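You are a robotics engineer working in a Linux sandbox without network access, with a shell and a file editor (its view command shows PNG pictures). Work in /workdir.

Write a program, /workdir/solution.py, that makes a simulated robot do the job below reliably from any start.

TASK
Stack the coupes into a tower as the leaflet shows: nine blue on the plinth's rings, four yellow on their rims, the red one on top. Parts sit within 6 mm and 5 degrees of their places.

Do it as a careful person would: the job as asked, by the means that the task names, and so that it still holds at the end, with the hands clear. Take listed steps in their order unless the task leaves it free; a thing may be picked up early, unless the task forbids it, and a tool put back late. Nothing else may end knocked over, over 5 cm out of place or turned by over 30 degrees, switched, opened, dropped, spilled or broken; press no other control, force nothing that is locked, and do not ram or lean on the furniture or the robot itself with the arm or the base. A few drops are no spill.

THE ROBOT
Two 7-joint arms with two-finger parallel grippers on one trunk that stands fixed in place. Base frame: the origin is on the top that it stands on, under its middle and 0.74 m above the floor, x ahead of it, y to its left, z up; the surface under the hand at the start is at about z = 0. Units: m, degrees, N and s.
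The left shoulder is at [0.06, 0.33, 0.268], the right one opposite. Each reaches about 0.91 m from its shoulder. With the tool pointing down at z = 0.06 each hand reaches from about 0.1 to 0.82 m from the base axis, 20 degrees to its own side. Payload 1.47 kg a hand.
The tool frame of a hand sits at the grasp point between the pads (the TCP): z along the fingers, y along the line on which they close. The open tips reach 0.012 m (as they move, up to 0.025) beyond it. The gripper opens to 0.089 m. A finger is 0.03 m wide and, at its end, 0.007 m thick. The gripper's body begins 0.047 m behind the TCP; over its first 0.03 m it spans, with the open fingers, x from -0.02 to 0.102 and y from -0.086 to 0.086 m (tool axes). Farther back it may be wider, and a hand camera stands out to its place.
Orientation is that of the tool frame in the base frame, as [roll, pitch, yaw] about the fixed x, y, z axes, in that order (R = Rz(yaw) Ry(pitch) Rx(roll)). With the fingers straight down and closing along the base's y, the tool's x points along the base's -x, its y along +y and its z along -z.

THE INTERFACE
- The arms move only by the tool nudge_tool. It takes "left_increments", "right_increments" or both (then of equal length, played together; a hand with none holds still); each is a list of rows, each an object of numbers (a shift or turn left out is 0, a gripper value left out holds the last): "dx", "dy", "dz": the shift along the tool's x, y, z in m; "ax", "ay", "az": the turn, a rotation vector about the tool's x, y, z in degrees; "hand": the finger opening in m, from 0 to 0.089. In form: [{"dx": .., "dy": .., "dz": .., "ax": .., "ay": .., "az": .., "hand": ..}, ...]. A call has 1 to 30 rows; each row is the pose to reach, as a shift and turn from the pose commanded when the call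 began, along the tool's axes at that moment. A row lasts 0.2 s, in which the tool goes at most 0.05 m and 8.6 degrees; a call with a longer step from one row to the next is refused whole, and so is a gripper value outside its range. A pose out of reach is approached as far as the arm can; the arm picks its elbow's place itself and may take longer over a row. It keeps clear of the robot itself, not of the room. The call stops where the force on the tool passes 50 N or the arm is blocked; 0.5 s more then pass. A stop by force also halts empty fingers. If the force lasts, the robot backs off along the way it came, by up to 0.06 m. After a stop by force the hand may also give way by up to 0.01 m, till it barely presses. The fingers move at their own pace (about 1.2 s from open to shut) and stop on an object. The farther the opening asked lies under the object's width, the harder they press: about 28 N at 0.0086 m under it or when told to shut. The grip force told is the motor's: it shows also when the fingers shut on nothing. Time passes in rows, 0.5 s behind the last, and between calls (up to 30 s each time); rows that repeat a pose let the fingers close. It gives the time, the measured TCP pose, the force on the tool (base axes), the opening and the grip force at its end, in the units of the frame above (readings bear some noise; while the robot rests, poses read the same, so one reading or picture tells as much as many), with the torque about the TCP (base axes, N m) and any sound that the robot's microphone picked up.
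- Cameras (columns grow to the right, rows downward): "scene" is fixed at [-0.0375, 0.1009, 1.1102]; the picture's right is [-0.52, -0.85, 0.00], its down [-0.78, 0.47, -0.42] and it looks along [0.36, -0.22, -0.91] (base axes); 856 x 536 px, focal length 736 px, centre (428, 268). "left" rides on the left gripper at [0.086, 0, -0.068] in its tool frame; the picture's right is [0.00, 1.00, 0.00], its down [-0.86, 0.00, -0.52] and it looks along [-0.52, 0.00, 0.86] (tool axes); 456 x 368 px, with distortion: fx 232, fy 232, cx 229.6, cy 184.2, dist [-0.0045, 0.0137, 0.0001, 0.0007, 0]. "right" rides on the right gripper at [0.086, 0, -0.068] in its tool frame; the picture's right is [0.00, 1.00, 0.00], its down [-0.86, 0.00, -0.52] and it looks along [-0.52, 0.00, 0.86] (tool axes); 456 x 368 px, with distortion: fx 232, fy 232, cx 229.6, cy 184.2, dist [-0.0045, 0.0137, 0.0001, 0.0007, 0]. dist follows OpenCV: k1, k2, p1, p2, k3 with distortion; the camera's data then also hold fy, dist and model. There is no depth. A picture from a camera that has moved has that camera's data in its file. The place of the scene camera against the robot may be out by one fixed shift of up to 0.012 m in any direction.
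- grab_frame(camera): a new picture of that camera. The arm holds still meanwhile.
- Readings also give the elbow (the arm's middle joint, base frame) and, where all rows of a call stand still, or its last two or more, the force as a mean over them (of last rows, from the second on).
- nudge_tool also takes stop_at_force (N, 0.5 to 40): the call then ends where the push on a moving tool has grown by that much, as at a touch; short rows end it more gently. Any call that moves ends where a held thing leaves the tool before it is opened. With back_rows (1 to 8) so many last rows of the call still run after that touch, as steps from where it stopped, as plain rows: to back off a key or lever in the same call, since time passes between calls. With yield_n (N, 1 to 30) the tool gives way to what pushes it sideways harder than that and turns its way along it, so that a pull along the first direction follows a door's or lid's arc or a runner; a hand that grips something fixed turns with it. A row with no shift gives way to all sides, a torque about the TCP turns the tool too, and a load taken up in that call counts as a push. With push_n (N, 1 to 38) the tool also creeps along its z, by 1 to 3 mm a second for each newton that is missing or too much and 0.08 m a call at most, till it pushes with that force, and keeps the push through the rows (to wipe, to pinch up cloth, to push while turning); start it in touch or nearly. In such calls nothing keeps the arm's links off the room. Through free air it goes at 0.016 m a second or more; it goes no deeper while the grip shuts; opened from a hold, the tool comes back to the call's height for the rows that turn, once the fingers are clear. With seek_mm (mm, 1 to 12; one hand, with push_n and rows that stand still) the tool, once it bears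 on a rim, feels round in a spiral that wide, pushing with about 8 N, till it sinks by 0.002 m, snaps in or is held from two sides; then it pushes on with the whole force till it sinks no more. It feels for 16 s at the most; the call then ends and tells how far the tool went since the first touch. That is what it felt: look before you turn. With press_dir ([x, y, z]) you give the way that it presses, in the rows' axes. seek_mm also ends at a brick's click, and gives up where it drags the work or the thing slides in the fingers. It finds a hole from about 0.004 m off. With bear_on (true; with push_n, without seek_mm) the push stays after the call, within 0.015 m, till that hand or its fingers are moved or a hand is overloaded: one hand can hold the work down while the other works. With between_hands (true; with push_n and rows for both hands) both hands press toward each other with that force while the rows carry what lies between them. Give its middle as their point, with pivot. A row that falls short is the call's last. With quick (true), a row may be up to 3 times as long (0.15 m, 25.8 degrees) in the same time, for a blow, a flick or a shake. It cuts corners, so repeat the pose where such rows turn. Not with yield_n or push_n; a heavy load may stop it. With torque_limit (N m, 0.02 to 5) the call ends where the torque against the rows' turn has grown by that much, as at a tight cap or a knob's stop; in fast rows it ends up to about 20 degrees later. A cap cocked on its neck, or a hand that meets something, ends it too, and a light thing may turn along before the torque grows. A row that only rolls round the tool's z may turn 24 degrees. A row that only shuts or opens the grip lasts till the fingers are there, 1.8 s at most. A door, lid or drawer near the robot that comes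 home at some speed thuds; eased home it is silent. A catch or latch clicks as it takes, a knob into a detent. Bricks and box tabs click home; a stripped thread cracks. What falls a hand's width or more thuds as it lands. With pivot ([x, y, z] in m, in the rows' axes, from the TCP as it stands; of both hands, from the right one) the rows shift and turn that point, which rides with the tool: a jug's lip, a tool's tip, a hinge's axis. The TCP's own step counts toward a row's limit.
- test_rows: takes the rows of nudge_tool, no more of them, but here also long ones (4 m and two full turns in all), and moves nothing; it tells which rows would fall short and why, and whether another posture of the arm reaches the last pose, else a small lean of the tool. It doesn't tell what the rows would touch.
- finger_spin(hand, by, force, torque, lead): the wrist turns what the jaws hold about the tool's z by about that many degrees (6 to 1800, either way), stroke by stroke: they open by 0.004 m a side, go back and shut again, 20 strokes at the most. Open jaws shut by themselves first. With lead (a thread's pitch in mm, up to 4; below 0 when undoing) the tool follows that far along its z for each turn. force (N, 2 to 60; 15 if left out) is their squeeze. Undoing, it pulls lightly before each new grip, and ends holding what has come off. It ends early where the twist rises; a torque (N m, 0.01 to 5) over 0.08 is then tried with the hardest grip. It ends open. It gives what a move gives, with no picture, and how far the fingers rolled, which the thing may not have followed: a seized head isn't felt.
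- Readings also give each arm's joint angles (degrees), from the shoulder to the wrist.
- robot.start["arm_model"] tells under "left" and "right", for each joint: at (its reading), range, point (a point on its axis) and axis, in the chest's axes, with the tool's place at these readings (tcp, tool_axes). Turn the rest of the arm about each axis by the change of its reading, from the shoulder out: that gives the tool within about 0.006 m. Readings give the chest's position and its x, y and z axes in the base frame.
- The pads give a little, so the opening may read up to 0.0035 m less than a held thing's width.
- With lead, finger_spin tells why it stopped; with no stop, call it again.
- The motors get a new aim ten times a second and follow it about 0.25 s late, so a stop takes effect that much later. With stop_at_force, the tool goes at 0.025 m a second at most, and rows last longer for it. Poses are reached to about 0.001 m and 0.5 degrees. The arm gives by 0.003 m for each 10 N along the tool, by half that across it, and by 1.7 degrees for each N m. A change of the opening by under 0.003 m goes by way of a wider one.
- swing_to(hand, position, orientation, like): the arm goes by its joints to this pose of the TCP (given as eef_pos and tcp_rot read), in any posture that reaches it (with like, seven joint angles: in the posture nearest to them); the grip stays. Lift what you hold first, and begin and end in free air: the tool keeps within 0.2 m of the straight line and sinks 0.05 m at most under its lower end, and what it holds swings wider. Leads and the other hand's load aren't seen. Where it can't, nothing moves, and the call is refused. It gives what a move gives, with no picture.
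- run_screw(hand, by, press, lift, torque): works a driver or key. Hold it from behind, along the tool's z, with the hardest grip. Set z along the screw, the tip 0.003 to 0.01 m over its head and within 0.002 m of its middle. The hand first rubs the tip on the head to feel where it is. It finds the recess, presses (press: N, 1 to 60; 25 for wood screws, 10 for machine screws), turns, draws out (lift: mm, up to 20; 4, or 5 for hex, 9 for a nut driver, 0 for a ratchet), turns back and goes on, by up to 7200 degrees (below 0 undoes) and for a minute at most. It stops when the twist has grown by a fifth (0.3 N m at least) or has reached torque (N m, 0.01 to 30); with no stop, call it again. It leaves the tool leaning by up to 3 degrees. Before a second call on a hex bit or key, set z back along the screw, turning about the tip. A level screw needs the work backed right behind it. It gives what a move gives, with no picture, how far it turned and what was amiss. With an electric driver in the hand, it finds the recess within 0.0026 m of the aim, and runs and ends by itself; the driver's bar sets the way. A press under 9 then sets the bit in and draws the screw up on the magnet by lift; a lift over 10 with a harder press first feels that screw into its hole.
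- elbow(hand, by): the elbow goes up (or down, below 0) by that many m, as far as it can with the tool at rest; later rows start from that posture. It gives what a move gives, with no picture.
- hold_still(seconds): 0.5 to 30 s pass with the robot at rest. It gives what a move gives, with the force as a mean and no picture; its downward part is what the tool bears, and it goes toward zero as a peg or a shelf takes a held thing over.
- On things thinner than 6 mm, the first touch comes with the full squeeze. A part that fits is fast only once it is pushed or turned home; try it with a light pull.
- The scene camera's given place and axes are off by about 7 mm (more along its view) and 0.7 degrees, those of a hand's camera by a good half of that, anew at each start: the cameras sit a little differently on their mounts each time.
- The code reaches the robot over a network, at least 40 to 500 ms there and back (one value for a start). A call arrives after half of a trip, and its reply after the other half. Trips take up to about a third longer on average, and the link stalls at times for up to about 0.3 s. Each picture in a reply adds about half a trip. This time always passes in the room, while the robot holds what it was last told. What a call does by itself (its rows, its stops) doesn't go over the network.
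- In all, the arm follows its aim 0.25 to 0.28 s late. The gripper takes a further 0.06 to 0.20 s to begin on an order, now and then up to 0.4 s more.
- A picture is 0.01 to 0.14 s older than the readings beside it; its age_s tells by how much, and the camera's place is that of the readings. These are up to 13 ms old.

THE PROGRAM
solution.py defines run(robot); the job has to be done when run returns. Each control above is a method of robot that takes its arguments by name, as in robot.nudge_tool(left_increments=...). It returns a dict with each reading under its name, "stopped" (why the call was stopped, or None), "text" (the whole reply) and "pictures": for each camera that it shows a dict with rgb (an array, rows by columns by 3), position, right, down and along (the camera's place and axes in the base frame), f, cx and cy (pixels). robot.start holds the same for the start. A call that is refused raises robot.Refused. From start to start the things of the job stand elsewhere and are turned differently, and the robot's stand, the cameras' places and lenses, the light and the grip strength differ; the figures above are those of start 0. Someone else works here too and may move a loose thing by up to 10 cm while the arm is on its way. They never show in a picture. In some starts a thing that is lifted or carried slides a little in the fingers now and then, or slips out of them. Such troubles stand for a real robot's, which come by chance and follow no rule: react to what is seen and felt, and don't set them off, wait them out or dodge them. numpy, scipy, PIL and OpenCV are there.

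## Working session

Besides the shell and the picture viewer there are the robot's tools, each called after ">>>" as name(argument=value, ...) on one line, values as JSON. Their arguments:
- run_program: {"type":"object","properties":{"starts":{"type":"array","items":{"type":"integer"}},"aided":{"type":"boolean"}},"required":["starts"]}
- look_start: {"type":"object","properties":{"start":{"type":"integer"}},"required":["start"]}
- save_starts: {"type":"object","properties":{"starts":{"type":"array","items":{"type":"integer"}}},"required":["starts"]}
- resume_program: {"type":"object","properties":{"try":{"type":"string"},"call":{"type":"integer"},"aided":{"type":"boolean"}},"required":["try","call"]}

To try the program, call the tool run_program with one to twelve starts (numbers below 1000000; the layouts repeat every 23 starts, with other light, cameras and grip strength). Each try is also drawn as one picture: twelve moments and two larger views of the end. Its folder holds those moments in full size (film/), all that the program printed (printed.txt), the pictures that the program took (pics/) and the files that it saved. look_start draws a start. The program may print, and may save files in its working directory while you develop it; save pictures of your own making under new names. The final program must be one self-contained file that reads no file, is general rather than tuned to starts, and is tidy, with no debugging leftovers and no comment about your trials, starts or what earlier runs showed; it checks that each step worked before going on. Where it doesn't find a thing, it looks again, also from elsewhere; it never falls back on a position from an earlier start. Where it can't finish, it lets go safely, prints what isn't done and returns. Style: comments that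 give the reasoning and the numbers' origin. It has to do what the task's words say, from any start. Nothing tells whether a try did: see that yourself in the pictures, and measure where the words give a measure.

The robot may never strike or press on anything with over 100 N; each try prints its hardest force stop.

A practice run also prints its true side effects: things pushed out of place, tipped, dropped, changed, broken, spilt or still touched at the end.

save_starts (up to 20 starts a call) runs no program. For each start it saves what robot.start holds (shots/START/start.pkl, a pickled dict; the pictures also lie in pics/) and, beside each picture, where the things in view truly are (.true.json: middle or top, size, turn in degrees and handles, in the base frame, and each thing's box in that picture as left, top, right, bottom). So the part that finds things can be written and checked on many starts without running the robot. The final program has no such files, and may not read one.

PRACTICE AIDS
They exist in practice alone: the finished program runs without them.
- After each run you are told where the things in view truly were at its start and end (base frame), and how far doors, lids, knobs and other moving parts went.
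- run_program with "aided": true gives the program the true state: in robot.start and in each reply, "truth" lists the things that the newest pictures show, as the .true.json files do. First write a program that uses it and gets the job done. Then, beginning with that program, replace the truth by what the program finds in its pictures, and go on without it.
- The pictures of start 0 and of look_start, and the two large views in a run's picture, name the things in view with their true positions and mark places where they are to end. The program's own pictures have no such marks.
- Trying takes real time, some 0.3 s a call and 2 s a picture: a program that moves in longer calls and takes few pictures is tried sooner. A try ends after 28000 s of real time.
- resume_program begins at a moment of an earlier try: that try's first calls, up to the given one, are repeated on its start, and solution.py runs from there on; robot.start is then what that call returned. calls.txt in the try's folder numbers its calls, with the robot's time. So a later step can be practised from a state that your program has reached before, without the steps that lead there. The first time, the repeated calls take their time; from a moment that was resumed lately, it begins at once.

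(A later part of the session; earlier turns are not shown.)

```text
[379]   held [0.2 0.  0. ] tilt 0.2 0.85 gap 0.0551
[379]   plinth 0 [0. 0. 0.]
[382]   down True [0.1 0.1 0.2] stopped in row 8 (right hand): the force on the to
[385] None: off by [-0.1 -0.1  0. ] mm 0.93 right 546.5 [ 0.26 -0.17  0.  ]
[385]   no leave right [ 0.26 -0.17  0.  ] -15 0 -> [0.241 0.117 0.09 ] -101 [ 0.047 -0.001  0.103  0.284] [  0.34  -0.22   0.36 180.     0.    -3.35]
[385]   no leave right [ 0.26 -0.17  0.  ] 15 0 -> [0.241 0.117 0.09 ] -101 [ 0.047 -0.001  0.103  0.284] [  0.34  -0.22   0.36 180.     0.    -3.35]
[385]   no leave right [ 0.26 -0.17  0.  ] -44 0 -> [0.241 0.117 0.09 ] -101 [ 0.047 -0.001  0.103  0.284] [  0.34  -0.22   0.36 180.     0.    -3.35]
[385]   no leave right [ 0.26 -0.17  0.  ] -74 0 -> [0.241 0.117 0.09 ] -101 [ 0.047 -0.001  0.103  0.284] [  0.34  -0.22   0.36 180.     0.    -3.35]
[385]   no carry left [ 0.26 -0.17  0.  ] 0 0 -> [0.241 0.117 0.09 ] 15 [-0.012  0.189  0.151  0.089] [  0.26  -0.17   0.2  180.     0.   -68.22]
[385]   no carry left [ 0.26 -0.17  0.  ] 30 0 -> [0.241 0.117 0.09 ] 15 [-0.009  0.214  0.151  0.089] [  0.26  -0.17   0.2  180.     0.   -38.22]
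[394]   new yellow [ 0.26 -0.17  0.  ] left 0.92
[396] pick left yellow [ 0.2598 -0.17    0.    ] moved [-0.1  0.1  0. ] 0.92 gap 0.0553 21.8 twist -30 pitch 0.0 swivels [None, None, None] [None, None, None]
[400]   held [ 0.3 -0.4  1.6] tilt 0.5 0.85 gap 0.0553
[400]   plinth 0 [0. 0. 0.]
[403]   down True [-0.9 -0.8  1.7] stopped in row 6 (left hand): the force on the too
[404]   held [-1.   0.5  0.2] tilt 0.7 0.82 gap 0.0553
[407]   down True [ 0.3 -0.   0.4] stopped in row 9 (left hand): the force on the too
[408]   held [ 0.3 -0.   0.8] tilt 0.4 0.83 gap 0.0553
[411] yellow at [0.5, -0.5]: off by [0.3 0.1 0. ] mm 0.86 left 587.4 [0.2414 0.1169 0.09  ]
[414]   new red [0.231 0.521 0.   ] left 0.97
[416] pick left red [0.2306 0.5214 0.    ] moved [-0.2 -0.6  0. ] 0.97 gap 0.0541 22.3 twist 15 pitch 0.0 swivels [None, None, None] [0, None, None]
[422]   held [ 0.8 -2.3  9.3] tilt 0.5 0.89 gap 0.0537
[422]   plinth 0 [0. 0. 0.]
[425]   down True [ 0.6 -0.6  1.8] stopped in row 7 (left hand): the force on the too
[426]   held [-0.9  0.7  0.7] tilt 0.1 0.91 gap 0.0537
[429] red at [0.0, 0.0]: off by [-1.  1.  0.] mm 0.96 left 613.6 [0.205  0.1413 0.168 ]

start 121: the program ran to its end; ended at 651 s after 393 calls; force stops 0; side effects: none; picture: runs/014_start121/film.png
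truly, at the start (base frame, m): slate plinth middle [0.225, 0.137, 0.006], turned 3.0 degrees; blue coupe middle [0.356, 0.444, 0.039], turned -153.0 degrees; blue coupe middle [0.427, -0.286, 0.039], turned 89.0 degrees; blue coupe middle [0.368, -0.142, 0.039], turned 0.0 degrees; blue coupe middle [0.401, 0.567, 0.039], turned 43.0 degrees; blue coupe middle [0.343, -0.047, 0.039], turned -164.0 degrees; blue coupe middle [0.348, 0.355, 0.039], turned -6.0 degrees; blue coupe middle [0.234, -0.083, 0.039], turned 161.0 degrees; blue coupe middle [0.19, 0.326, 0.039], turned 146.0 degrees; blue coupe middle [0.117, -0.129, 0.039], turned 53.0 degrees; yellow coupe middle [0.236, 0.471, 0.039], turned 129.0 degrees; yellow coupe middle [0.137, -0.231, 0.039], turned -44.0 degrees; yellow coupe middle [0.455, 0.401, 0.039], turned -96.0 degrees; yellow coupe middle [0.446, 0.139, 0.039], turned 24.0 degrees; red coupe middle [0.444, -0.011, 0.039], turned 26.0 degrees; leaflet middle [0.609, 0.1, 0.133], turned -90.0 degrees
truly, at the end (base frame, m): slate plinth middle [0.225, 0.137, 0.006], turned 3.0 degrees; blue coupe middle [0.166, 0.073, 0.051], turned 129.0 degrees; blue coupe middle [0.285, 0.142, 0.051], turned 40.0 degrees; blue coupe middle [0.282, 0.203, 0.051], turned 45.0 degrees; blue coupe middle [0.225, 0.138, 0.051], turned -51.0 degrees; blue coupe middle [0.16, 0.196, 0.051], turned -176.0 degrees; blue coupe middle [0.162, 0.135, 0.051], turned -54.0 degrees; blue coupe middle [0.22, 0.2, 0.051], turned -176.0 degrees; blue coupe middle [0.289, 0.079, 0.051], turned 100.0 degrees; blue coupe middle [0.228, 0.076, 0.051], turned -10.0 degrees; yellow coupe middle [0.194, 0.107, 0.129], turned 33.0 degrees; yellow coupe middle [0.257, 0.109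, 0.129], turned -3.0 degrees; yellow coupe middle [0.254, 0.169, 0.129], turned -148.0 degrees; yellow coupe middle [0.192, 0.167, 0.129], turned 6.0 degrees; red coupe middle [0.225, 0.139, 0.207], turned 31.0 degrees
n True [ 1.  -0.4  0.5] stopped in row 8 (left hand): the force on the too
[338]   held [-0.4 -0.2  0.3] tilt 0.8 0.93 gap 0.0541
[341] yellow at [0.5, 0.5]: off by [-0.1 -1.   0. ] mm 0.89 left 566.5 [0.2541 0.1702 0.09  ]
[341]   no leave right [ 0.321 -0.29   0.   ] -15 0 -> [0.257 0.108 0.09 ] -107 [ 0.047 -0.001  0.103  0.291] [  0.36  -0.26   0.36 180.     0.    -3.5 ]
[341]   no leave right [ 0.321 -0.29   0.   ] -44 0 -> [0.257 0.108 0.09 ] -107 [ 0.047 -0.001  0.103  0.291] [  0.36  -0.26   0.36 180.     0.    -3.5 ]
[341]   no leave right [ 0.321 -0.29   0.   ] -74 0 -> [0.257 0.108 0.09 ] -107 [ 0.047 -0.001  0.103  0.291] [  0.36  -0.26   0.36 180.     0.    -3.5 ]
[341]   no leave right [ 0.321 -0.29   0.   ] -104 0 -> [0.257 0.108 0.09 ] -107 [ 0.047 -0.001  0.103  0.291] [  0.36  -0.26   0.36 180.     0.    -3.5 ]
[347]   new yellow [ 0.321 -0.291  0.   ] right 0.94
[349] pick right yellow [ 0.3211 -0.2908  0.    ] moved [-0.3 -0.3  0. ] 0.94 gap 0.0548 23.3 twist 0 pitch 20.0 swivels [None, None, None] [None, None, None]
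[353]   held [ 0.9 -1.2  1.8] tilt 0.2 0.86 gap 0.0548
[353]   plinth 0 [0. 0. 0.]
[356]   down True [ 0.2 -0.1  1.6] stopped in row 7 (right hand): the force on the to
[357]   held [ 0.2 -0.1  0.8] tilt 0.1 0.78 gap 0.0548
[360] yellow at [0.5, -0.5]: off by [-0.2  0.6  0. ] mm 0.84 right 598.3 [0.2573 0.1083 0.09  ]
[360]   no leave right [ 0.443 -0.011  0.   ] -104 0 -> [0.225 0.138 0.168] -112 [ 0.047 -0.001  0.115  0.293] [  0.36  -0.26   0.39 180.     0.    -3.18]
[360]   no leave right [ 0.443 -0.011  0.   ] -135 0 -> [0.225 0.138 0.168] -112 [ 0.047 -0.001  0.115  0.293] [  0.36  -0.26   0.39 180.     0.    -3.18]
[360]   no leave right [ 0.443 -0.011  0.   ] -74 0 -> [0.225 0.138 0.168] -112 [ 0.047 -0.001  0.115  0.293] [  0.36  -0.26   0.39 180.     0.    -3.18]
[360]   no leave right [ 0.443 -0.011  0.   ] -45 0 -> [0.225 0.138 0.168] -112 [ 0.047 -0.001  0.115  0.293] [  0.36  -0.26   0.39 180.     0.    -3.18]
[371]   new red [ 0.443 -0.011  0.   ] left 0.97
[373] pick left red [ 0.4434 -0.0106  0.    ] moved [-0.   0.6  0. ] 0.97 gap 0.0552 23.1 twist 0 pitch 0.0 swivels [None, None, None] [None, None, None]
[377]   held [-1.3  0.3  0.8] tilt 1.4 0.94 gap 0.0552
[377]   plinth 0 [0. 0. 0.]
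[380]   down True [0.  0.5 1.1] stopped in row 8 (left hand): the force on the too
[381]   held [0.6 0.6 0.2] tilt 0.2 0.96 gap 0.0545
[384] red at [0.0, 0.0]: off by [0.1 1.4 0. ] mm 0.95 left 637.4 [0.2247 0.1377 0.168 ]

start 123: the program ran to its end; ended at 620 s after 395 calls; force stops 0; side effects: none; picture: runs/014_start123/film.png
truly, at the start (base frame, m): slate plinth middle [0.224, -0.134, 0.006], turned -83.0 degrees; blue coupe middle [0.096, 0.036, 0.039], turned -95.0 degrees; blue coupe middle [0.397, -0.552, 0.039], turned -36.0 degrees; blue coupe middle [0.343, -0.399, 0.039], turned 48.0 degrees; blue coupe middle [0.391, 0.141, 0.039], turned 127.0 degrees; blue coupe middle [0.346, -0.304, 0.039], turned -2.0 degrees; blue coupe middle [0.152, 0.237, 0.039], turned -138.0 degrees; blue coupe middle [0.302, -0.581, 0.039], turned -22.0 degrees; blue coupe middle [0.236, 0.093, 0.039], turned 24.0 degrees; blue coupe middle [0.173, -0.478, 0.039], turned 54.0 degrees; yellow coupe middle [0.259, 0.243, 0.039], turned -63.0 degrees; yellow coupe middle [0.394, -0.052, 0.039], turned -154.0 degrees; yellow coupe middle [0.433, -0.432, 0.039], turned -179.0 degrees; red coupe middle [0.392, -0.163, 0.039], turned 18.0 degrees; leaflet middle [0.569, -0.173, 0.133], turned -88.0 degrees
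truly, at the end (base frame, m): slate plinth middle [0.224, -0.134, 0.006], turned -83.0 degrees; blue coupe middle [0.161, -0.141, 0.051], turned -129.0 degrees; blue coupe middle [0.223, -0.133, 0.051], turned 49.0 degrees; blue coupe middle [0.215, -0.071, 0.051], turned 59.0 degrees; blue coupe middle [0.23, -0.194, 0.051], turned 73.0 degrees; blue coupe middle [0.153, -0.079, 0.051], turned 42.0 degrees; blue coupe middle [0.292, -0.186, 0.051], turned -162.0 degrees; blue coupe middle [0.284, -0.125, 0.051], turned 76.0 degrees; blue coupe middle [0.169, -0.202, 0.051], turned 39.0 degrees; blue coupe middle [0.275, -0.063, 0.051], turned 145.0 degrees; yellow coupe middle [0.188, -0.105, 0.129], turned -108.0 degrees; yellow coupe middle [0.256, -0.16, 0.129], turned -48.0 degrees; yellow coupe middle [0.195, -0.167, 0.129], turned 171.0 degrees; yellow coupe middle [0.248, -0.097, 0.129], turned -126.0 degrees; red coupe middle [0.223, -0.133, 0.207], turned 13.0 degrees
k right yellow [ 0.4332 -0.433   0.    ] moved [-0.2 -0.4  0. ] 0.94 gap 0.0558 24.8 twist -74 pitch 0.0 swivels [None, None, None] [None, None, None]
[320]   held [ 0.6 -0.7 -0.4] tilt 1.7 0.88 gap 0.0558
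[320]   plinth 0 [0. 0. 0.]
[323]   down True [ 0.2 -0.4  1.8] stopped in row 6 (right hand): the force on the to
[324]   held [-0.9  0.1  0.8] tilt 0.4 0.86 gap 0.0558
[327] yellow at [0.5, 0.5]: off by [-1.3  0.2  0. ] mm 0.92 right 518.5 [ 0.2499 -0.0985  0.09  ]
[327]   no fetch left [ 0.19  -0.366  0.   ] 30 0 -> [ 0.258 -0.16   0.09 ] 30 reach [  0.36   0.38   0.36 180.02   0.    10.  ]
[327]   no fetch left [ 0.19  -0.366  0.   ] 60 0 -> [ 0.258 -0.16   0.09 ] 30 reach [  0.36   0.38   0.36 180.02   0.    10.  ]
[327]   no fetch left [ 0.19  -0.366  0.   ] 90 0 -> [ 0.258 -0.16   0.09 ] 30 reach [  0.36   0.38   0.36 180.02   0.    10.  ]
[332]   new yellow [ 0.189 -0.366  0.   ] right 0.98
[334] pick right yellow [ 0.1894 -0.3656  0.    ] moved [-0.8  0.   0. ] 0.98 gap 0.0549 24.9 twist 0 pitch 20.0 swivels [None, None, None] [None, None, None]
[338]   held [ 0.8 -0.6 -0.6] tilt 0.2 0.77 gap 0.0549
[338]   plinth 0 [0. 0. 0.]
[341]   down True [ 0.6  0.2 -0.1] stopped in row 8 (right hand): the force on the to
[344] None: off by [-0.4  0.5  0. ] mm 0.81 right 549.6 [ 0.29 -0.44  0.  ]
[349]   new yellow [ 0.29 -0.44  0.  ] right 0.95
[351] pick right yellow [ 0.29   -0.4395  0.    ] moved [ 0.4 -0.   0. ] 0.95 gap 0.0547 24.8 twist 0 pitch 0.0 swivels [None, None, None] [None, None, None]
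[355]   held [ 0.1 -1.7  0.7] tilt 0.8 0.88 gap 0.0547
[355]   plinth 0 [0. 0. 0.]
[358]   down True [0.5 0.3 1.2] stopped in row 7 (right hand): the force on the to
[359]   held [0.7 1.1 0.4] tilt 0.1 0.85 gap 0.0547
[362]   down True [-0.8  0.2  0.5] stopped in row 8 (right hand): the force on the to
[363]   held [-0.2 -0.2  0.4] tilt 0.0 0.82 gap 0.0547
[366] yellow at [0.5, -0.5]: off by [-1.8  0.   0. ] mm 0.82 right 579.4 [ 0.2576 -0.16    0.09  ]
[369]   new red [ 0.392 -0.163  0.   ] right 0.95
[373] pick right red [ 0.392  -0.1633  0.    ] moved [ 0.4 -1.3  0. ] 0.95 gap 0.0554 25.1 twist -59 pitch 0.0 swivels [None, None, None] [0, None, None]
[379]   held [-0.4  0.3  1.3] tilt 0.8 0.91 gap 0.0554
[379]   plinth 0 [0. 0. 0.]
[382]   down True [0.4 0.5 1.4] stopped in row 7 (right hand): the force on the to
[383]   held [ 0.5 -0.3  0.2] tilt 0.3 0.89 gap 0.0554
[386] red at [0.0, 0.0]: off by [0.3 0.3 0. ] mm 0.97 right 605.2 [ 0.223  -0.1331  0.168 ]

start 126: the program ran to its end; ended at 967 s after 551 calls; force stops 0; side effects: none; picture: runs/014_start126/film.png
truly, at the start (base frame, m): slate plinth middle [0.296, -0.149, 0.006], turned -87.0 degrees; blue coupe middle [0.293, 0.077, 0.039], turned 93.0 degrees; blue coupe middle [0.386, -0.59, 0.039], turned -116.0 degrees; blue coupe middle [0.147, 0.103, 0.039], turned 25.0 degrees; blue coupe middle [0.301, -0.422, 0.039], turned -95.0 degrees; blue coupe middle [0.284, 0.216, 0.039], turned 88.0 degrees; blue coupe middle [0.276, -0.543, 0.039], turned -167.0 degrees; blue coupe middle [0.534, 0.215, 0.039], turned 36.0 degrees; blue coupe middle [0.187, -0.402, 0.039], turned -145.0 degrees; yellow coupe middle [0.415, 0.163, 0.039], turned 44.0 degrees; yellow coupe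 middle [0.309, -0.319, 0.039], turned -134.0 degrees; yellow coupe middle [0.455, 0.044, 0.039], turned -102.0 degrees; yellow coupe middle [0.405, -0.439, 0.039], turned 138.0 degrees; red coupe middle [0.459, -0.144, 0.039], turned 115.0 degrees; leaflet middle [0.609, -0.15, 0.133], turned -90.0 degrees
truly, at the end (base frame, m): slate plinth middle [0.296, -0.149, 0.006], turned -87.0 degrees; blue coupe middle [0.238, -0.215, 0.051], turned -129.0 degrees; blue coupe middle [0.295, -0.087, 0.051], turned -123.0 degrees; blue coupe middle [0.296, -0.149, 0.051], turned -20.0 degrees; blue coupe middle [0.357, -0.147, 0.051], turned 52.0 degrees; blue coupe middle [0.355, -0.084, 0.051], turned -27.0 degrees; blue coupe middle [0.299, -0.212, 0.051], turned 41.0 degrees; blue coupe middle [0.236, -0.153, 0.051], turned -79.0 degrees; blue coupe middle [0.36, -0.208, 0.051], turned -127.0 degrees; blue coupe middle [0.231, -0.09, 0.051], turned -34.0 degrees; yellow coupe middle [0.262, -0.119, 0.129], turned 13.0 degrees; yellow coupe middle [0.267, -0.181, 0.129], turned -117.0 degrees; yellow coupe middle [0.325, -0.115, 0.129], turned -123.0 degrees; yellow coupe middle [0.329, -0.179, 0.129], turned -172.0 degrees; red coupe middle [0.296, -0.15, 0.207], turned 109.0 degrees
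ft 822.5 [ 0.2636 -0.1211  0.09  ]
[456]   no carry left [0.379 0.251 0.   ] 30 0 -> [ 0.267 -0.183  0.09 ] 26 reach [  0.38   0.25   0.34 180.     0.    16.17]
[461]   new yellow [0.379 0.251 0.   ] left 0.83
[463] pick left yellow [0.3793 0.2506 0.    ] moved [-0.  -0.7  0. ] 0.83 gap 0.055 26.0 twist 15 pitch 0.0 swivels [None, None, None] [None, None, None]
[467]   held [ 0.8 -2.5  2.2] tilt 0.3 0.95 gap 0.055
[467]   plinth 0 [0. 0. 0.]
[470]   down True [ 0.3 -0.1  2. ] stopped in row 7 (left hand): the force on the too
[471]   held [-0.1  1.1  2. ] tilt 0.5 0.93 gap 0.0549
[474]   down True [ 0.  -0.5  2.3] stopped in row 7 (left hand): the force on the too
[475]   held [-0.2  0.1  2.3] tilt 0.2 0.93 gap 0.0549
[478]   down True [0.6 1.  2.3] stopped in row 6 (left hand): the force on the too
[481] yellow at [0.5, 0.5]: off by [-0.2  1.6  0. ] mm 0.89 left 862.9 [ 0.3256 -0.1179  0.09  ]
[489]   new yellow [ 0.308 -0.319  0.   ] right 0.91
[495] pick right yellow [ 0.3077 -0.319   0.    ] moved [-3.2  0.6  0. ] 0.89 gap 0.0538 25.7 twist -59 pitch 0.0 swivels [None, None, 0] [None, None, None]
[499]   held [ 0.4 -1.5  2.1] tilt 0.7 0.87 gap 0.0538
[499]   plinth 0 [0. 0. 0.]
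[502]   down True [0.5 0.3 2.5] stopped in row 6 (right hand): the force on the to
[503]   held [-0.4  0.4  1.1] tilt 0.8 0.89 gap 0.0538
[506] yellow at [-0.5, -0.5]: off by [-0.1  1.   0. ] mm 0.8 right 900.4 [ 0.2668 -0.183   0.09  ]
[509]   new yellow [ 0.404 -0.439  0.   ] right 0.92
[513] pick right yellow [ 0.4042 -0.439   0.    ] moved [-2.4  0.3  0. ] 0.92 gap 0.0546 26.0 twist -74 pitch 0.0 swivels [None, None, None] [None, None, None]
[517]   held [-0.2 -0.7  1.3] tilt 0.3 0.89 gap 0.0546
[517]   plinth 0 [0. 0. 0.]
[520]   down True [ 0.3 -0.   1.7] stopped in row 6 (right hand): the force on the to
[521]   held [-0.4 -0.4  1.5] tilt 0.3 0.93 gap 0.0546
[524] yellow at [0.5, -0.5]: off by [-0.2  0.   0. ] mm 0.79 right 926.2 [ 0.3287 -0.1798  0.09  ]
[527]   new red [ 0.457 -0.147  0.   ] right 0.91
[531] pick right red [ 0.4567 -0.1468  0.    ] moved [-1.9 -1.   0. ] 0.91 gap 0.0558 26.2 twist -59 pitch 0.0 swivels [None, None, None] [None, None, None]
[535]   held [ 0.6 -1.2  1.8] tilt 0.7 0.92 gap 0.0558
[535]   plinth 0 [0. 0. 0.]
[538]   down True [ 0.8 -0.7  1.4] stopped in row 7 (right hand): the force on the to
[539]   held [-0.5  0.   1.3] tilt 0.1 0.94 gap 0.0558
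[542] red at [0.0, 0.0]: off by [-1.2 -0.2  0. ] mm 0.91 right 951.6 [ 0.2962 -0.1505  0.168 ]

start 127: the program crashed; ended at 26 s after 18 calls; force stops 0; side effects: none; picture: runs/014_start127/film.png
truly, at the start (base frame, m): slate plinth middle [0.295, -0.2, 0.006], turned -90.0 degrees; blue coupe middle [0.268, 0.039, 0.039], turned -10.0 degrees; blue coupe middle [0.216, -0.386, 0.039], turned 29.0 degrees; blue coupe middle [0.527, 0.091, 0.039], turned 4.0 degrees; blue coupe middle [0.398, -0.355, 0.039], turned 82.0 degrees; blue coupe middle [0.314, 0.164, 0.039], turned 114.0 degrees; blue coupe middle [0.312, -0.472, 0.039], turned -98.0 degrees; blue coupe middle [0.184, 0.16, 0.039], turned 105.0 degrees; blue coupe middle [0.407, -0.482, 0.039], turned 73.0 degrees; yellow coupe middle [0.159, -0.022, 0.039], turned 25.0 degrees; yellow coupe middle [0.46, -0.126, 0.039], turned 179.0 degrees; yellow coupe middle [0.428, 0.136, 0.039], turned -172.0 degrees; yellow coupe middle [0.467, -0.25, 0.039], turned -4.0 degrees; red coupe middle [0.377, -0.02, 0.039], turned 90.0 degrees; leaflet middle [0.619, -0.19, 0.133], turned -92.0 degrees
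truly, at the end (base frame, m): slate plinth middle [0.295, -0.2, 0.006], turned -90.0 degrees; blue coupe middle [0.268, 0.039, 0.039], turned -10.0 degrees; blue coupe middle [0.103, -0.477, 0.039], turned -141.0 degrees; blue coupe middle [0.216, -0.386, 0.039], turned 29.0 degrees; blue coupe middle [0.527, 0.091, 0.039], turned 4.0 degrees; blue coupe middle [0.398, -0.355, 0.039], turned 82.0 degrees; blue coupe middle [0.314, 0.164, 0.039], turned 114.0 degrees; blue coupe middle [0.312, -0.472, 0.039], turned -98.0 degrees; blue coupe middle [0.184, 0.16, 0.039], turned 105.0 degrees; blue coupe middle [0.407, -0.482, 0.039], turned 73.0 degrees; yellow coupe middle [0.159, -0.022, 0.039], turned 25.0 degrees; yellow coupe middle [0.46, -0.126, 0.039], turned 179.0 degrees; yellow coupe middle [0.428, 0.136, 0.039], turned -172.0 degrees; yellow coupe middle [0.467, -0.25, 0.039], turned -4.0 degrees; red coupe middle [0.377, -0.02, 0.039], turned 90.0 degrees; leaflet middle [0.619, -0.19, 0.133], turned -92.0 degrees
[0] home left [  0.36   0.28   0.36 180.     0.   -10.  ] [ 10.02 -34.06   0.   125.84  -0.    88.22   0.01]
[0] home right [  0.18  -0.67   0.36 180.     0.   -70.  ] [ 14.14 -51.51 -50.   114.12 -37.77 101.83  38.56]
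[6] cal left -100 0.23 136 [ 0.2956 -0.2003 -0.1711]
[9] cal left 0 0.14 138 [ 0.2944 -0.1976 -0.1164]
[12] cal left 100 0.24 144 [ 0.2936 -0.2002 -0.1159]
Traceback (most recent call last):
  File "solution.py", line 1710, in run
    Job(RECORDER).build()
    ~~~~~~~~~~~~~~~~~~~^^
  File "solution.py", line 1637, in build
    self.survey()
    ~~~~~~~~~~~^^
  File "solution.py", line 1448, in survey
    if any(self.pilot.go(arm, arm.pose_at(at_height(place, z), twist * share))
       ~~~^^^^^^^^^^^^^^^^^^^^^^^^^^^^^^^^^^^^^^^^^^^^^^^^^^^^^^^^^^^^^^^^^^^^
  File "solution.py", line 1448, in <genexpr>
    if any(self.pilot.go(arm, arm.pose_at(at_height(place, z), twist * share))
           ~~~~~~~~~~~~~^^^^^^^^^^^^^^^^^^^^^^^^^^^^^^^^^^^^^^^^^^^^^^^^^^^^^^
  File "solution.py", line 1168, in go
    self.make_way_for(arm)
    ~~~~~~~~~~~~~~~~~^^^^^
  File "solution.py", line 1161, in make_way_for
    if not self.park(self.other(arm)) and not arm.load and self.park(arm):
           ~~~~~~~~~^^^^^^^^^^^^^^^^^
  File "solution.py", line 1152, in park
    if arm in self.homes and arm not in self.at_home and self.travel(arm, self.homes[arm][0]):
                                                         ~~~~~~~~~~~^^^^^^^^^^^^^^^^^^^^^^^^^
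  File "solution.py", line 1146, in travel
    self.follow(arm, way.steps)
    ~~~~~~~~~~~^^^^^^^^^^^^^^^^
  File "solution.py", line 1137, in follow
    arm.move(*legs, step=0.04 if arm.load else 0.048, gap=None if arm.load else OPEN)
    ~~~~~~~~^^^^^^^^^^^^^^^^^^^^^^^^^^^^^^^^^^^^^^^^^^^^^^^^^^^^^^^^^^^^^^^^^^^^^^^^^
  File "solution.py", line 822, in move
    raise Trouble(f"the {self.side} arm stopped: {stopped}")
<run_path>.Trouble: the left arm stopped: stopped in row 8 (left hand): the arm was blocked (forearm on something outside); the commanded pose is now the measured one

start 128: the program ran to its end; ended at 268 s after 166 calls; force stops 0; side effects: none; picture: runs/014_start128/film.png
truly, at the start (base frame, m): slate plinth middle [0.233, -0.078, 0.006], turned -177.0 degrees; blue coupe middle [0.012, 0.109, 0.039], turned -91.0 degrees; blue coupe middle [0.257, -0.281, 0.039], turned 53.0 degrees; blue coupe middle [0.031, -0.151, 0.039], turned 8.0 degrees; blue coupe middle [0.329, 0.419, 0.039], turned -174.0 degrees; blue coupe middle [0.156, 0.153, 0.039], turned 108.0 degrees; blue coupe middle [0.295, -0.498, 0.039], turned 83.0 degrees; blue coupe middle [0.243, 0.211, 0.039], turned 79.0 degrees; blue coupe middle [0.373, -0.439, 0.039], turned -84.0 degrees; yellow coupe middle [0.419, 0.278, 0.039], turned -164.0 degrees; yellow coupe middle [0.357, -0.29, 0.039], turned 50.0 degrees; yellow coupe middle [0.394, 0.123, 0.039], turned -22.0 degrees; yellow coupe middle [0.491, -0.301, 0.039], turned -22.0 degrees; red coupe middle [0.253, 0.123, 0.039], turned -3.0 degrees; leaflet middle [0.554, -0.016, 0.133], turned -93.0 degrees
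truly, at the end (base frame, m): slate plinth middle [0.233, -0.078, 0.006], turned -177.0 degrees; blue coupe middle [0.012, 0.109, 0.039], turned -91.0 degrees; blue coupe middle [0.38, -0.002, 0.027], turned -112.0 degrees; blue coupe middle [0.031, -0.151, 0.039], turned 8.0 degrees; blue coupe middle [0.329, 0.419, 0.039], turned -174.0 degrees; blue coupe middle [0.378, -0.532, 0.039], turned 48.0 degrees; blue coupe middle [0.156, 0.153, 0.039], turned 108.0 degrees; blue coupe middle [0.295, -0.498, 0.039], turned 83.0 degrees; blue coupe middle [0.243, 0.211, 0.039], turned 79.0 degrees; blue coupe middle [0.373, -0.439, 0.039], turned -84.0 degrees; yellow coupe middle [0.419, 0.278, 0.039], turned -164.0 degrees; yellow coupe middle [0.357, -0.29, 0.039], turned 50.0 degrees; yellow coupe middle [0.35, 0.191, 0.039], turned -16.0 degrees; yellow coupe middle [0.491, -0.301, 0.039], turned -22.0 degrees; red coupe middle [0.253, 0.123, 0.039], turned -3.0 degrees
e commanded pose is now the measured one [  0.354   0.032   0.187 180.     23.1    15.1  ]
[87]   hint [0.354 0.032] ['blue']
[99]   stray fits [(np.float64(1.15), array([0.398, 0.075, 0.03 ]), 85)]
[99]   stray blue [0.4142 0.0627 0.0281] 85 143
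[102]   new yellow [0.394 0.124 0.   ] left 0.76
[104] pick left yellow [0.3942 0.1236 0.    ] moved [0.2 0.7 0. ] 0.76 gap 0.0557 27.9 twist -45 pitch 0.0 swivels [None, None, None] [None, None, None]
[108]   held [ 0.1 -0.7  0.6] tilt 0.7 0.98 gap 0.0557
[108]   plinth 0 [0. 0. 0.]
[111]   down True [0.2 0.2 1.1] stopped in row 7 (left hand): the force on the too
[114] None: off by [0.1 1.4 0. ] mm 0.96 left 178.4 [0.35 0.19 0.  ]
[114]   no leave left [0.445 0.039 0.025] 0 -32 -> [0.38 0.1  0.  ] -44 reach [  0.4   -0.05   0.21 180.    53.07 -80.69]
[117] TROUBLE no blue coupe is at [0.445 0.039 0.025] [  0.341   0.118   0.14  180.02  -31.96  -36.954]
[121]   hint [0.341 0.118] ['blue']
[127]   stray fits [(np.float64(1.35), array([0.362, 0.007, 0.026]), 87), (np.float64(1.33), array([0.362, 0.007, 0.026]), 87), (np.float64(1.17), array([0.361, 0.006, 0.026]), 85), (np.float64(1.31), array([0.362, 0.006, 0.026]), 88), (np.float64(1.33), array([0.362, 0.007, 0.026]), 87)]
[127]   stray blue [ 0.3815 -0.0015  0.0252] 87 157
[142] TROUBLE the fingers met something on their way down: stopped in row 27 (right hand): the force on the tool changed by as much as was asked; the commanded pose now lies on the row's line, as far along as the tool got [  0.346   0.013   0.034 180.     19.7   156.9  ]
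[144]   no leave right [ 0.416 -0.016  0.023] 107 20 -> [0.38 0.1  0.  ] 0 [ 0.003  0.279 -0.005  0.127] [  0.3   -0.01   0.21 180.   -67.12  53.35]
[144]   no leave right [ 0.416 -0.016  0.023] 107 32 -> [0.38 0.1  0.  ] 0 [ 0.023  0.19  -0.001  0.142] [  0.3   -0.01   0.21 180.   -55.12  53.35]
[144]   no carry right [ 0.416 -0.016  0.023] 107 32 -> [0.38 0.1  0.  ] -90 [-0.     0.166  0.097  0.161] [  0.19   0.23   0.34 180.   -50.11 -26.17]
[144]   no carry right [ 0.416 -0.016  0.023] 107 32 -> [0.38 0.1  0.  ] 90 things [0.013 0.011 0.    0.003]
[144]   no carry right [ 0.416 -0.016  0.023] 107 32 -> [0.38 0.1  0.  ] 135 things [0.013 0.    0.    0.003]
[154] TROUBLE the fingers met something on their way down: stopped in row 29 (right hand): the force on the tool changed by as much as was asked; the commanded pose now lies on the row's line, as far along as the tool got [  0.353   0.009   0.036 179.7   -32.2   -23.1  ]

start 133: the program ran to its end; ended at 582 s after 421 calls; force stops 0; side effects: none; picture: runs/014_start133/film.png
truly, at the start (base frame, m): slate plinth middle [0.371, 0.088, 0.006], turned 83.0 degrees; blue coupe middle [0.28, 0.334, 0.039], turned -80.0 degrees; blue coupe middle [0.515, -0.246, 0.039], turned -32.0 degrees; blue coupe middle [0.237, -0.382, 0.039], turned 129.0 degrees; blue coupe middle [0.105, 0.032, 0.039], turned 103.0 degrees; blue coupe middle [0.421, 0.303, 0.039], turned -133.0 degrees; blue coupe middle [0.288, -0.128, 0.039], turned -109.0 degrees; blue coupe middle [0.499, 0.464, 0.039], turned -102.0 degrees; blue coupe middle [0.163, -0.26, 0.039], turned 124.0 degrees; yellow coupe middle [0.259, 0.446, 0.039], turned 80.0 degrees; yellow coupe middle [0.109, -0.108, 0.039],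 turned -150.0 degrees; yellow coupe middle [0.395, 0.393, 0.039], turned -105.0 degrees; yellow coupe middle [0.378, -0.16, 0.039], turned 73.0 degrees; red coupe middle [0.194, 0.265, 0.039], turned -32.0 degrees; leaflet middle [0.612, 0.114, 0.133], turned -93.0 degrees
truly, at the end (base frame, m): slate plinth middle [0.371, 0.088, 0.006], turned 83.0 degrees; blue coupe middle [0.377, 0.15, 0.051], turned -99.0 degrees; blue coupe middle [0.308, 0.096, 0.051], turned 15.0 degrees; blue coupe middle [0.37, 0.088, 0.051], turned -169.0 degrees; blue coupe middle [0.423, 0.018, 0.051], turned 115.0 degrees; blue coupe middle [0.362, 0.027, 0.051], turned 103.0 degrees; blue coupe middle [0.43, 0.08, 0.051], turned -164.0 degrees; blue coupe middle [0.3, 0.034, 0.051], turned -97.0 degrees; blue coupe middle [0.439, 0.142, 0.051], turned -141.0 degrees; blue coupe middle [0.316, 0.157, 0.051], turned 143.0 degrees; yellow coupe middle [0.397, 0.054, 0.129], turned 13.0 degrees; yellow coupe middle [0.404, 0.116, 0.129], turned -103.0 degrees; yellow coupe middle [0.335, 0.062, 0.129], turned -154.0 degrees; yellow coupe middle [0.343, 0.122, 0.129], turned 98.0 degrees; red coupe middle [0.277, 0.252, 0.039], turned -34.0 degrees
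eft hand): the force on the too
[385]   held [-0.3  0.1  1.6] tilt 0.4 1.0 gap 0.0547
[388]   down True [-0.3  0.4  1.6] stopped in row 6 (left hand): the force on the too
[391] yellow at [0.5, 0.5]: off by [-0.3  0.5  0. ] mm 0.88 left 539.9 [0.406  0.1154 0.09  ]
[400]   new red [0.277 0.252 0.   ] right 0.97
[400] TROUBLE no red coupe is at [0.195 0.265 0.   ] [  0.2     0.265   0.135 179.96    0.02    2.248]
[402]    no way right [  0.34  -0.43   0.36 180.     0.   -20.  ] [-0.023  0.151  0.096  0.292] [  0.2    0.26   0.34 179.94   0.05   2.3 ]
[402]    no way right [  0.34  -0.43   0.36 180.     0.   -20.  ] [-0.023  0.151  0.096  0.292] [  0.2    0.26   0.34 179.94   0.05   2.3 ]
[402]    no way left [  0.28   0.25   0.14 180.     0.   -19.77] [-0.024  0.111  0.12   0.201] [  0.37   0.51   0.36 179.98  -0.08  30.03]
[402] TROUBLE the left hand has no way to the coupe [  0.372   0.51    0.36  179.984  -0.076  30.03 ]
[404]    no way right [  0.34  -0.43   0.36 180.     0.   -20.  ] [-0.023  0.151  0.096  0.292] [  0.2    0.26   0.34 179.94   0.05   2.3 ]
[404]    no way right [  0.34  -0.43   0.36 180.     0.   -20.  ] [-0.023  0.151  0.096  0.292] [  0.2    0.26   0.34 179.94   0.05   2.3 ]
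[404]    no way left [  0.28   0.26   0.14 180.     0.    70.23] [-0.024  0.111  0.12   0.201] [  0.37   0.51   0.36 179.99  -0.16  30.09]
[404] TROUBLE the left hand has no way to the coupe [  0.372   0.51    0.36  179.99   -0.157  30.091]
[406]    no way right [  0.34  -0.43   0.36 180.     0.   -20.  ] [-0.023  0.151  0.096  0.292] [  0.2    0.26   0.34 179.94   0.05   2.3 ]
[406]    no way right [  0.34  -0.43   0.36 180.     0.   -20.  ] [-0.023  0.151  0.096  0.292] [  0.2    0.26   0.34 179.94   0.05   2.3 ]
[406]    no way left [  0.28   0.26   0.14 180.     0.   100.23] [-0.024  0.111  0.119  0.201] [  0.37   0.51   0.36 179.99  -0.21  30.13]
[406] TROUBLE the left hand has no way to the coupe [  0.372   0.51    0.36  179.993  -0.208  30.13 ]
[408]    no way right [  0.34  -0.43   0.36 180.     0.   -20.  ] [-0.023  0.151  0.096  0.292] [  0.2    0.26   0.34 179.94   0.05   2.3 ]
[408]    no way right [  0.34  -0.43   0.36 180.     0.   -20.  ] [-0.023  0.151  0.096  0.292] [  0.2    0.26   0.34 179.94   0.05   2.3 ]
[408]    no way left [  0.28   0.25   0.14 180.     0.   -94.77] [-0.024  0.111  0.119  0.201] [  0.37   0.51   0.36 180.    -0.24  30.16]
[408] TROUBLE the left hand has no way to the coupe [  0.372   0.51    0.36  179.996  -0.241  30.155]

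start 134: the program crashed; ended at 31 s after 15 calls; force stops 0; side effects: none; picture: runs/014_start134/film.png
truly, at the start (base frame, m): slate plinth middle [0.219, 0.028, 0.006], turned -94.0 degrees; blue coupe middle [0.205, 0.338, 0.039], turned -129.0 degrees; blue coupe middle [0.362, -0.289, 0.039], turned -129.0 degrees; blue coupe middle [0.508, 0.275, 0.039], turned -143.0 degrees; blue coupe middle [0.183, -0.183, 0.039], turned 150.0 degrees; blue coupe middle [0.377, 0.325, 0.039], turned 16.0 degrees; blue coupe middle [0.33, -0.462, 0.039], turned -17.0 degrees; blue coupe middle [0.37, -0.172, 0.039], turned 101.0 degrees; blue coupe middle [0.207, -0.28, 0.039], turned 44.0 degrees; yellow coupe middle [0.141, 0.22, 0.039], turned 129.0 degrees; yellow coupe middle [0.429, -0.515, 0.039], turned 27.0 degrees; yellow coupe middle [0.296, 0.228, 0.039], turned 50.0 degrees; yellow coupe middle [0.219, -0.381, 0.039], turned 159.0 degrees; red coupe middle [0.457, -0.066, 0.039], turned 44.0 degrees; leaflet middle [0.621, -0.154, 0.133], turned -90.0 degrees
truly, at the end (base frame, m): slate plinth middle [0.219, 0.028, 0.006], turned -94.0 degrees; blue coupe middle [0.205, 0.338, 0.039], turned -129.0 degrees; blue coupe middle [0.075, -0.441, 0.039], turned 153.0 degrees; blue coupe middle [0.362, -0.289, 0.039], turned -129.0 degrees; blue coupe middle [0.508, 0.275, 0.039], turned -143.0 degrees; blue coupe middle [0.183, -0.183, 0.039], turned 150.0 degrees; blue coupe middle [0.377, 0.325, 0.039], turned 16.0 degrees; blue coupe middle [0.33, -0.462, 0.039], turned -17.0 degrees; blue coupe middle [0.37, -0.172, 0.039], turned 101.0 degrees; blue coupe middle [0.207, -0.28, 0.039], turned 44.0 degrees; yellow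 coupe middle [0.141, 0.22, 0.039], turned 129.0 degrees; yellow coupe middle [0.429, -0.515, 0.039], turned 27.0 degrees; yellow coupe middle [0.296, 0.228, 0.039], turned 50.0 degrees; yellow coupe middle [0.219, -0.381, 0.039], turned 159.0 degrees; red coupe middle [0.457, -0.066, 0.039], turned 44.0 degrees
[0] home left [  0.4    0.45   0.36 180.     0.    20.  ] [ 63.88 -51.33 -50.   114.23 -37.63 101.62  38.4 ]
[0] home right [  0.32  -0.48   0.36 180.     0.   -30.  ] [  8.24 -39.23 -25.   125.34 -15.51  91.11  18.05]
[6] cal left -100 0.2 85 [ 0.219   0.0275 -3.4238]
[9] cal left 0 0.13 82 [ 0.2163  0.0271 -3.4597]
[12] cal left 100 0.18 87 [ 0.2207  0.0237 -3.4594]
Traceback (most recent call last):
  File "solution.py", line 1710, in run
    Job(RECORDER).build()
    ~~~~~~~~~~~~~~~~~~~^^
  File "solution.py", line 1637, in build
    self.survey()
    ~~~~~~~~~~~^^
  File "solution.py", line 1448, in survey
    if any(self.pilot.go(arm, arm.pose_at(at_height(place, z), twist * share))
       ~~~^^^^^^^^^^^^^^^^^^^^^^^^^^^^^^^^^^^^^^^^^^^^^^^^^^^^^^^^^^^^^^^^^^^^
  File "solution.py", line 1448, in <genexpr>
    if any(self.pilot.go(arm, arm.pose_at(at_height(place, z), twist * share))
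           ~~~~~~~~~~~~~^^^^^^^^^^^^^^^^^^^^^^^^^^^^^^^^^^^^^^^^^^^^^^^^^^^^^^
  File "solution.py", line 1168, in go
    self.make_way_for(arm)
    ~~~~~~~~~~~~~~~~~^^^^^
  File "solution.py", line 1161, in make_way_for
    if not self.park(self.other(arm)) and not arm.load and self.park(arm):
           ~~~~~~~~~^^^^^^^^^^^^^^^^^
  File "solution.py", line 1155, in park
    arm.swivel_to(swivel)
    ~~~~~~~~~~~~~^^^^^^^^
  File "solution.py", line 846, in swivel_to
    raise Trouble(f"the {self.side} elbow stopped: {stopped}")
<run_path>.Trouble: the left elbow stopped: stopped (left hand): the arm was blocked; the commanded pose is now the measured one

start 135: the program ran to its end; ended at 513 s after 360 calls; force stops 0; side effects: none; picture: runs/014_start135/film.png
truly, at the start (base frame, m): slate plinth middle [0.201, 0.059, 0.006], turned -104.0 degrees; blue coupe middle [0.303, 0.362, 0.039], turned 147.0 degrees; blue coupe middle [0.252, -0.137, 0.039], turned -16.0 degrees; blue coupe middle [0.127, -0.194, 0.039], turned 60.0 degrees; blue coupe middle [0.159, 0.515, 0.039], turned 176.0 degrees; blue coupe middle [0.434, 0.055, 0.039], turned -138.0 degrees; blue coupe middle [0.317, 0.48, 0.039], turned -52.0 degrees; blue coupe middle [0.45, -0.184, 0.039], turned -138.0 degrees; blue coupe middle [0.501, 0.387, 0.039], turned -163.0 degrees; blue coupe middle [0.343, -0.13, 0.039], turned 112.0 degrees; yellow coupe middle [0.463, 0.476, 0.039], turned 18.0 degrees; yellow coupe middle [0.548, -0.275, 0.039], turned -169.0 degrees; yellow coupe middle [0.243, 0.253, 0.039], turned 81.0 degrees; yellow coupe middle [0.216, -0.259, 0.039], turned -167.0 degrees; red coupe middle [0.437, 0.177, 0.039], turned -42.0 degrees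; leaflet middle [0.607, 0.095, 0.133], turned -91.0 degrees
truly, at the end (base frame, m): slate plinth middle [0.201, 0.059, 0.006], turned -104.0 degrees; blue coupe middle [0.245, -0.018, 0.051], turned 155.0 degrees; blue coupe middle [0.139, 0.073, 0.051], turned 15.0 degrees; blue coupe middle [0.124, 0.012, 0.051], turned 106.0 degrees; blue coupe middle [0.275, 0.102, 0.051], turned 70.0 degrees; blue coupe middle [0.2, 0.058, 0.051], turned -107.0 degrees; blue coupe middle [0.26, 0.041, 0.051], turned -141.0 degrees; blue coupe middle [0.185, -0.002, 0.051], turned -82.0 degrees; blue coupe middle [0.215, 0.117, 0.051], turned 132.0 degrees; blue coupe middle [0.155, 0.133, 0.051], turned 153.0 degrees; yellow coupe middle [0.161, 0.034, 0.129], turned -61.0 degrees; yellow coupe middle [0.178, 0.097, 0.129], turned -114.0 degrees; yellow coupe middle [0.223, 0.021, 0.129], turned 84.0 degrees; yellow coupe middle [0.237, 0.079, 0.129], turned -121.0 degrees; red coupe middle [0.199, 0.057, 0.207], turned -78.0 degrees
2.0 0.92 gap 0.0557
[258]   plinth 0 [0. 0. 0.]
[261]   down True [ 0.3 -0.5  0.4] stopped in row 9 (left hand): the force on the too
[262]   held [-0.7 -0.5  0.1] tilt 0.3 0.9 gap 0.0557
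[265] yellow at [-0.5, -0.5]: off by [-0.9 -0.8  0. ] mm 0.89 left 384.2 [0.1628 0.0363 0.09  ]
[271]   new yellow [ 0.548 -0.276  0.   ] right 0.92
[273] pick right yellow [ 0.5477 -0.2757  0.    ] moved [ 0.6 -0.2  0. ] 0.92 gap 0.0557 23.3 twist -30 pitch 0.0 swivels [None, None, None] [None, None, None]
[277]   held [-1.5 -0.5  0.8] tilt 0.8 0.93 gap 0.0557
[277]   plinth 0 [0. 0. 0.]
[280]   down True [-0.1  0.4  1. ] stopped in row 7 (right hand): the force on the to
[281]   held [0.4 0.  0.3] tilt 0.7 0.91 gap 0.0557
[284] yellow at [-0.5, 0.5]: off by [0.  0.1 0. ] mm 0.8 right 411.6 [0.1779 0.0964 0.09  ]
[287]   new yellow [0.243 0.254 0.   ] right 0.95
[291] pick right yellow [0.2433 0.2536 0.    ] moved [1.  0.6 0. ] 0.95 gap 0.0554 23.8 twist -45 pitch 0.0 swivels [None, None, None] [None, None, None]
[295]   held [0.7 1.1 0. ] tilt 0.1 0.95 gap 0.0554
[295]   plinth 0 [0. 0. 0.]
[298]   down True [ 1.2 -1.2  0.6] stopped in row 7 (right hand): the force on the to
[299]   held [-0.6 -1.2  0.6] tilt 0.8 0.86 gap 0.0554
[302]   down True [1.1 1.1 1.1] stopped in row 9 (right hand): the force on the to
[303]   held [-0.1 -0.1  0.8] tilt 0.1 0.86 gap 0.0554
[306] yellow at [0.5, -0.5]: off by [-0.4 -0.   0. ] mm 0.87 right 438.1 [0.2229 0.0211 0.09  ]
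[315]   new yellow [ 0.216 -0.258  0.   ] left 0.86
[319] pick left yellow [ 0.2159 -0.258   0.    ] moved [1.8 1.7 0. ] 0.86 gap 0.0557 23.9 twist 59 pitch 0.0 swivels [None, None, None] [None, None, None]
[323]   held [ 1.1  2.  -0.2] tilt 1.5 0.88 gap 0.0557
[323]   plinth 0 [0. 0. 0.]
[326]   down True [ 1.  -0.5  0.6] stopped in row 7 (left hand): the force on the too
[327]   held [-0.5 -0.2  0.2] tilt 0.1 0.82 gap 0.0557
[330] yellow at [0.5, 0.5]: off by [-0.6 -1.3  0. ] mm 0.85 left 472.3 [0.2381 0.0813 0.09  ]
[333]   new red [0.436 0.179 0.   ] left 0.98
[337] pick left red [0.4362 0.1787 0.    ] moved [-0.3  2.   0. ] 0.98 gap 0.055 23.8 twist 89 pitch 0.0 swivels [None, None, None] [None, None, None]
[341]   held [-2.1 -0.2  0.3] tilt 1.8 0.92 gap 0.055
[341]   plinth 0 [0. 0. 0.]
[344]   down True [-0.7 -0.7  0.6] stopped in row 7 (left hand): the force on the too
[345]   held [0.1 0.4 0.1] tilt 0.4 0.9 gap 0.055
[348] red at [0.0, 0.0]: off by [-1.  -0.2  0. ] mm 0.96 left 494.0 [0.2004 0.0588 0.168 ]

start 136: the program ran to its end; ended at 518 s after 306 calls; force stops 0; side effects: none; picture: runs/014_start136/film.png
truly, at the start (base frame, m): slate plinth middle [0.245, -0.15, 0.006], turned -90.0 degrees; blue coupe middle [0.107, 0.005, 0.039], turned -7.0 degrees; blue coupe middle [0.233, -0.323, 0.039], turned -18.0 degrees; blue coupe middle [0.205, -0.595, 0.039], turned 53.0 degrees; blue coupe middle [0.142, 0.126, 0.039], turned 179.0 degrees; blue coupe middle [0.066, -0.446, 0.039], turned 63.0 degrees; blue coupe middle [0.286, 0.281, 0.039], turned 82.0 degrees; blue coupe middle [0.063, -0.198, 0.039], turned -54.0 degrees; blue coupe middle [0.409, -0.193, 0.039], turned 171.0 degrees; blue coupe middle [0.192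, -0.474, 0.039], turned -31.0 degrees; yellow coupe middle [0.226, 0.124, 0.039], turned -109.0 degrees; yellow coupe middle [0.431, -0.487, 0.039], turned 53.0 degrees; yellow coupe middle [0.367, 0.094, 0.039], turned 116.0 degrees; yellow coupe middle [0.377, -0.325, 0.039], turned -121.0 degrees; red coupe middle [0.412, -0.046, 0.039], turned -66.0 degrees; leaflet middle [0.575, -0.175, 0.133], turned -90.0 degrees
truly, at the end (base frame, m): slate plinth middle [0.245, -0.15, 0.006], turned -90.0 degrees; blue coupe middle [0.245, -0.213, 0.051], turned 14.0 degrees; blue coupe middle [0.306, -0.153, 0.051], turned -1.0 degrees; blue coupe middle [0.245, -0.088, 0.051], turned 157.0 degrees; blue coupe middle [0.182, -0.151, 0.051], turned -127.0 degrees; blue coupe middle [0.066, -0.446, 0.039], turned 63.0 degrees; blue coupe middle [0.184, -0.089, 0.051], turned 18.0 degrees; blue coupe middle [0.182, -0.214, 0.051], turned -102.0 degrees; blue coupe middle [0.244, -0.15, 0.051], turned -166.0 degrees; blue coupe middle [0.306, -0.214, 0.051], turned 125.0 degrees; yellow coupe middle [0.226, 0.124, 0.039], turned -109.0 degrees; yellow coupe middle [0.431, -0.487, 0.039], turned 53.0 degrees; yellow coupe middle [0.367, 0.094, 0.039], turned 116.0 degrees; yellow coupe middle [0.377, -0.325, 0.039], turned -121.0 degrees; red coupe middle [0.41, -0.23, 0.039], turned -89.0 degrees
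3.1] stopped in row 6 (right hand): the force on the to
[220] blue at [0.0, 0.0]: off by [-0.7 -0.  -0. ] mm 0.88 right 373.3 [ 0.2445 -0.1499  0.012 ]
[223]   new blue [ 0.205 -0.595  0.   ] right 0.97
[227] pick right blue [ 0.2054 -0.5955  0.    ] moved [ 1.3 -0.9  0. ] 0.97 gap 0.0555 19.7 twist 0 pitch 0.0 swivels [None, None, None] [None, None, None]
[231]   held [1.  0.7 2.3] tilt 2.1 0.86 gap 0.0555
[231]   plinth 45 [-0.3 -0.3 -0. ]
[234]   down True [ 0.6 -0.2  3.7] stopped in row 4 (right hand): the force on the to
[235]   held [-0.6  0.1  3.3] tilt 0.4 0.88 gap 0.0555
[238]   down True [-0.4 -0.1  3.4] stopped in row 4 (right hand): the force on the to
[239]   held [-0.   0.1  3.4] tilt 0.8 0.88 gap 0.0555
[242]   down True [0.4 0.8 3.1] stopped in row 5 (right hand): the force on the to
[245] blue at [0.0, 1.0]: off by [-0.   0.1 -0. ] mm 0.88 right 414.1 [ 0.2449 -0.0879  0.012 ]
[245]   no carry left [ 0.234 -0.325  0.   ] 15 0 -> [ 0.306 -0.15   0.012] 107 reach [  0.24  -0.33   0.27 180.     0.   -60.11]
[251]   new blue [ 0.232 -0.322  0.   ] left 0.94
[255] pick left blue [ 0.2319 -0.3218  0.    ] moved [-2.1  3.   0. ] 0.94 gap 0.0544 19.7 twist 105 pitch 0.0 swivels [None, None, None] [None, None, None]
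[259]   held [1.  1.3 3.3] tilt 1.6 0.88 gap 0.0544
[259]   plinth 24 [-2.4  3.3 -1.9]
[262]   down True [ 0.2 -0.   3.5] stopped in row 4 (left hand): the force on the too
[263]   held [-0.4  0.3  2.8] tilt 0.7 0.93 gap 0.0544
[266]   down True [-0.   0.3  2.7] stopped in row 5 (left hand): the force on the too
[267]   held [-0.7  0.2  2.3] tilt 1.2 0.98 gap 0.0544
[270]   down True [ 0.  -0.2  2.4] stopped in row 6 (left hand): the force on the too
[273] blue at [1.0, 0.0]: off by [-0.7 -1.4 -0. ] mm 0.77 left 460.9 [ 0.3065 -0.1503  0.012 ]
[283]   new red [ 0.412 -0.045  0.   ] right 0.95
[287] pick right red [ 0.4118 -0.0455  0.    ] moved [-4.5  4.2  0. ] 0.95 gap 0.0537 19.8 twist -1 pitch 0.0 swivels [None, None, None] [None, None, None]
[291]   held [-0.1  0.2  0.5] tilt 0.9 0.89 gap 0.0537
[291]   plinth 29 [1.8 0.6 0. ]
[294]   down True [-0.1  0.1  0.5] stopped in row 7 (right hand): the force on the to
[297] None: off by [-0.1 -0.   0. ] mm 0.89 right 502.4 [ 0.41 -0.23  0.  ]
[297] NO PLAN [('yellow', array([ 0.379, -0.326,  0.   ])), ('yellow', array([ 0.432, -0.488,  0.   ])), ('yellow', array([0.225, 0.125, 0.   ])), ('yellow', array([0.366, 0.094, 0.   ])), ('red', array([ 0.41, -0.23,  0.  ]))] ['blue at [1.0, 1.0]']
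```

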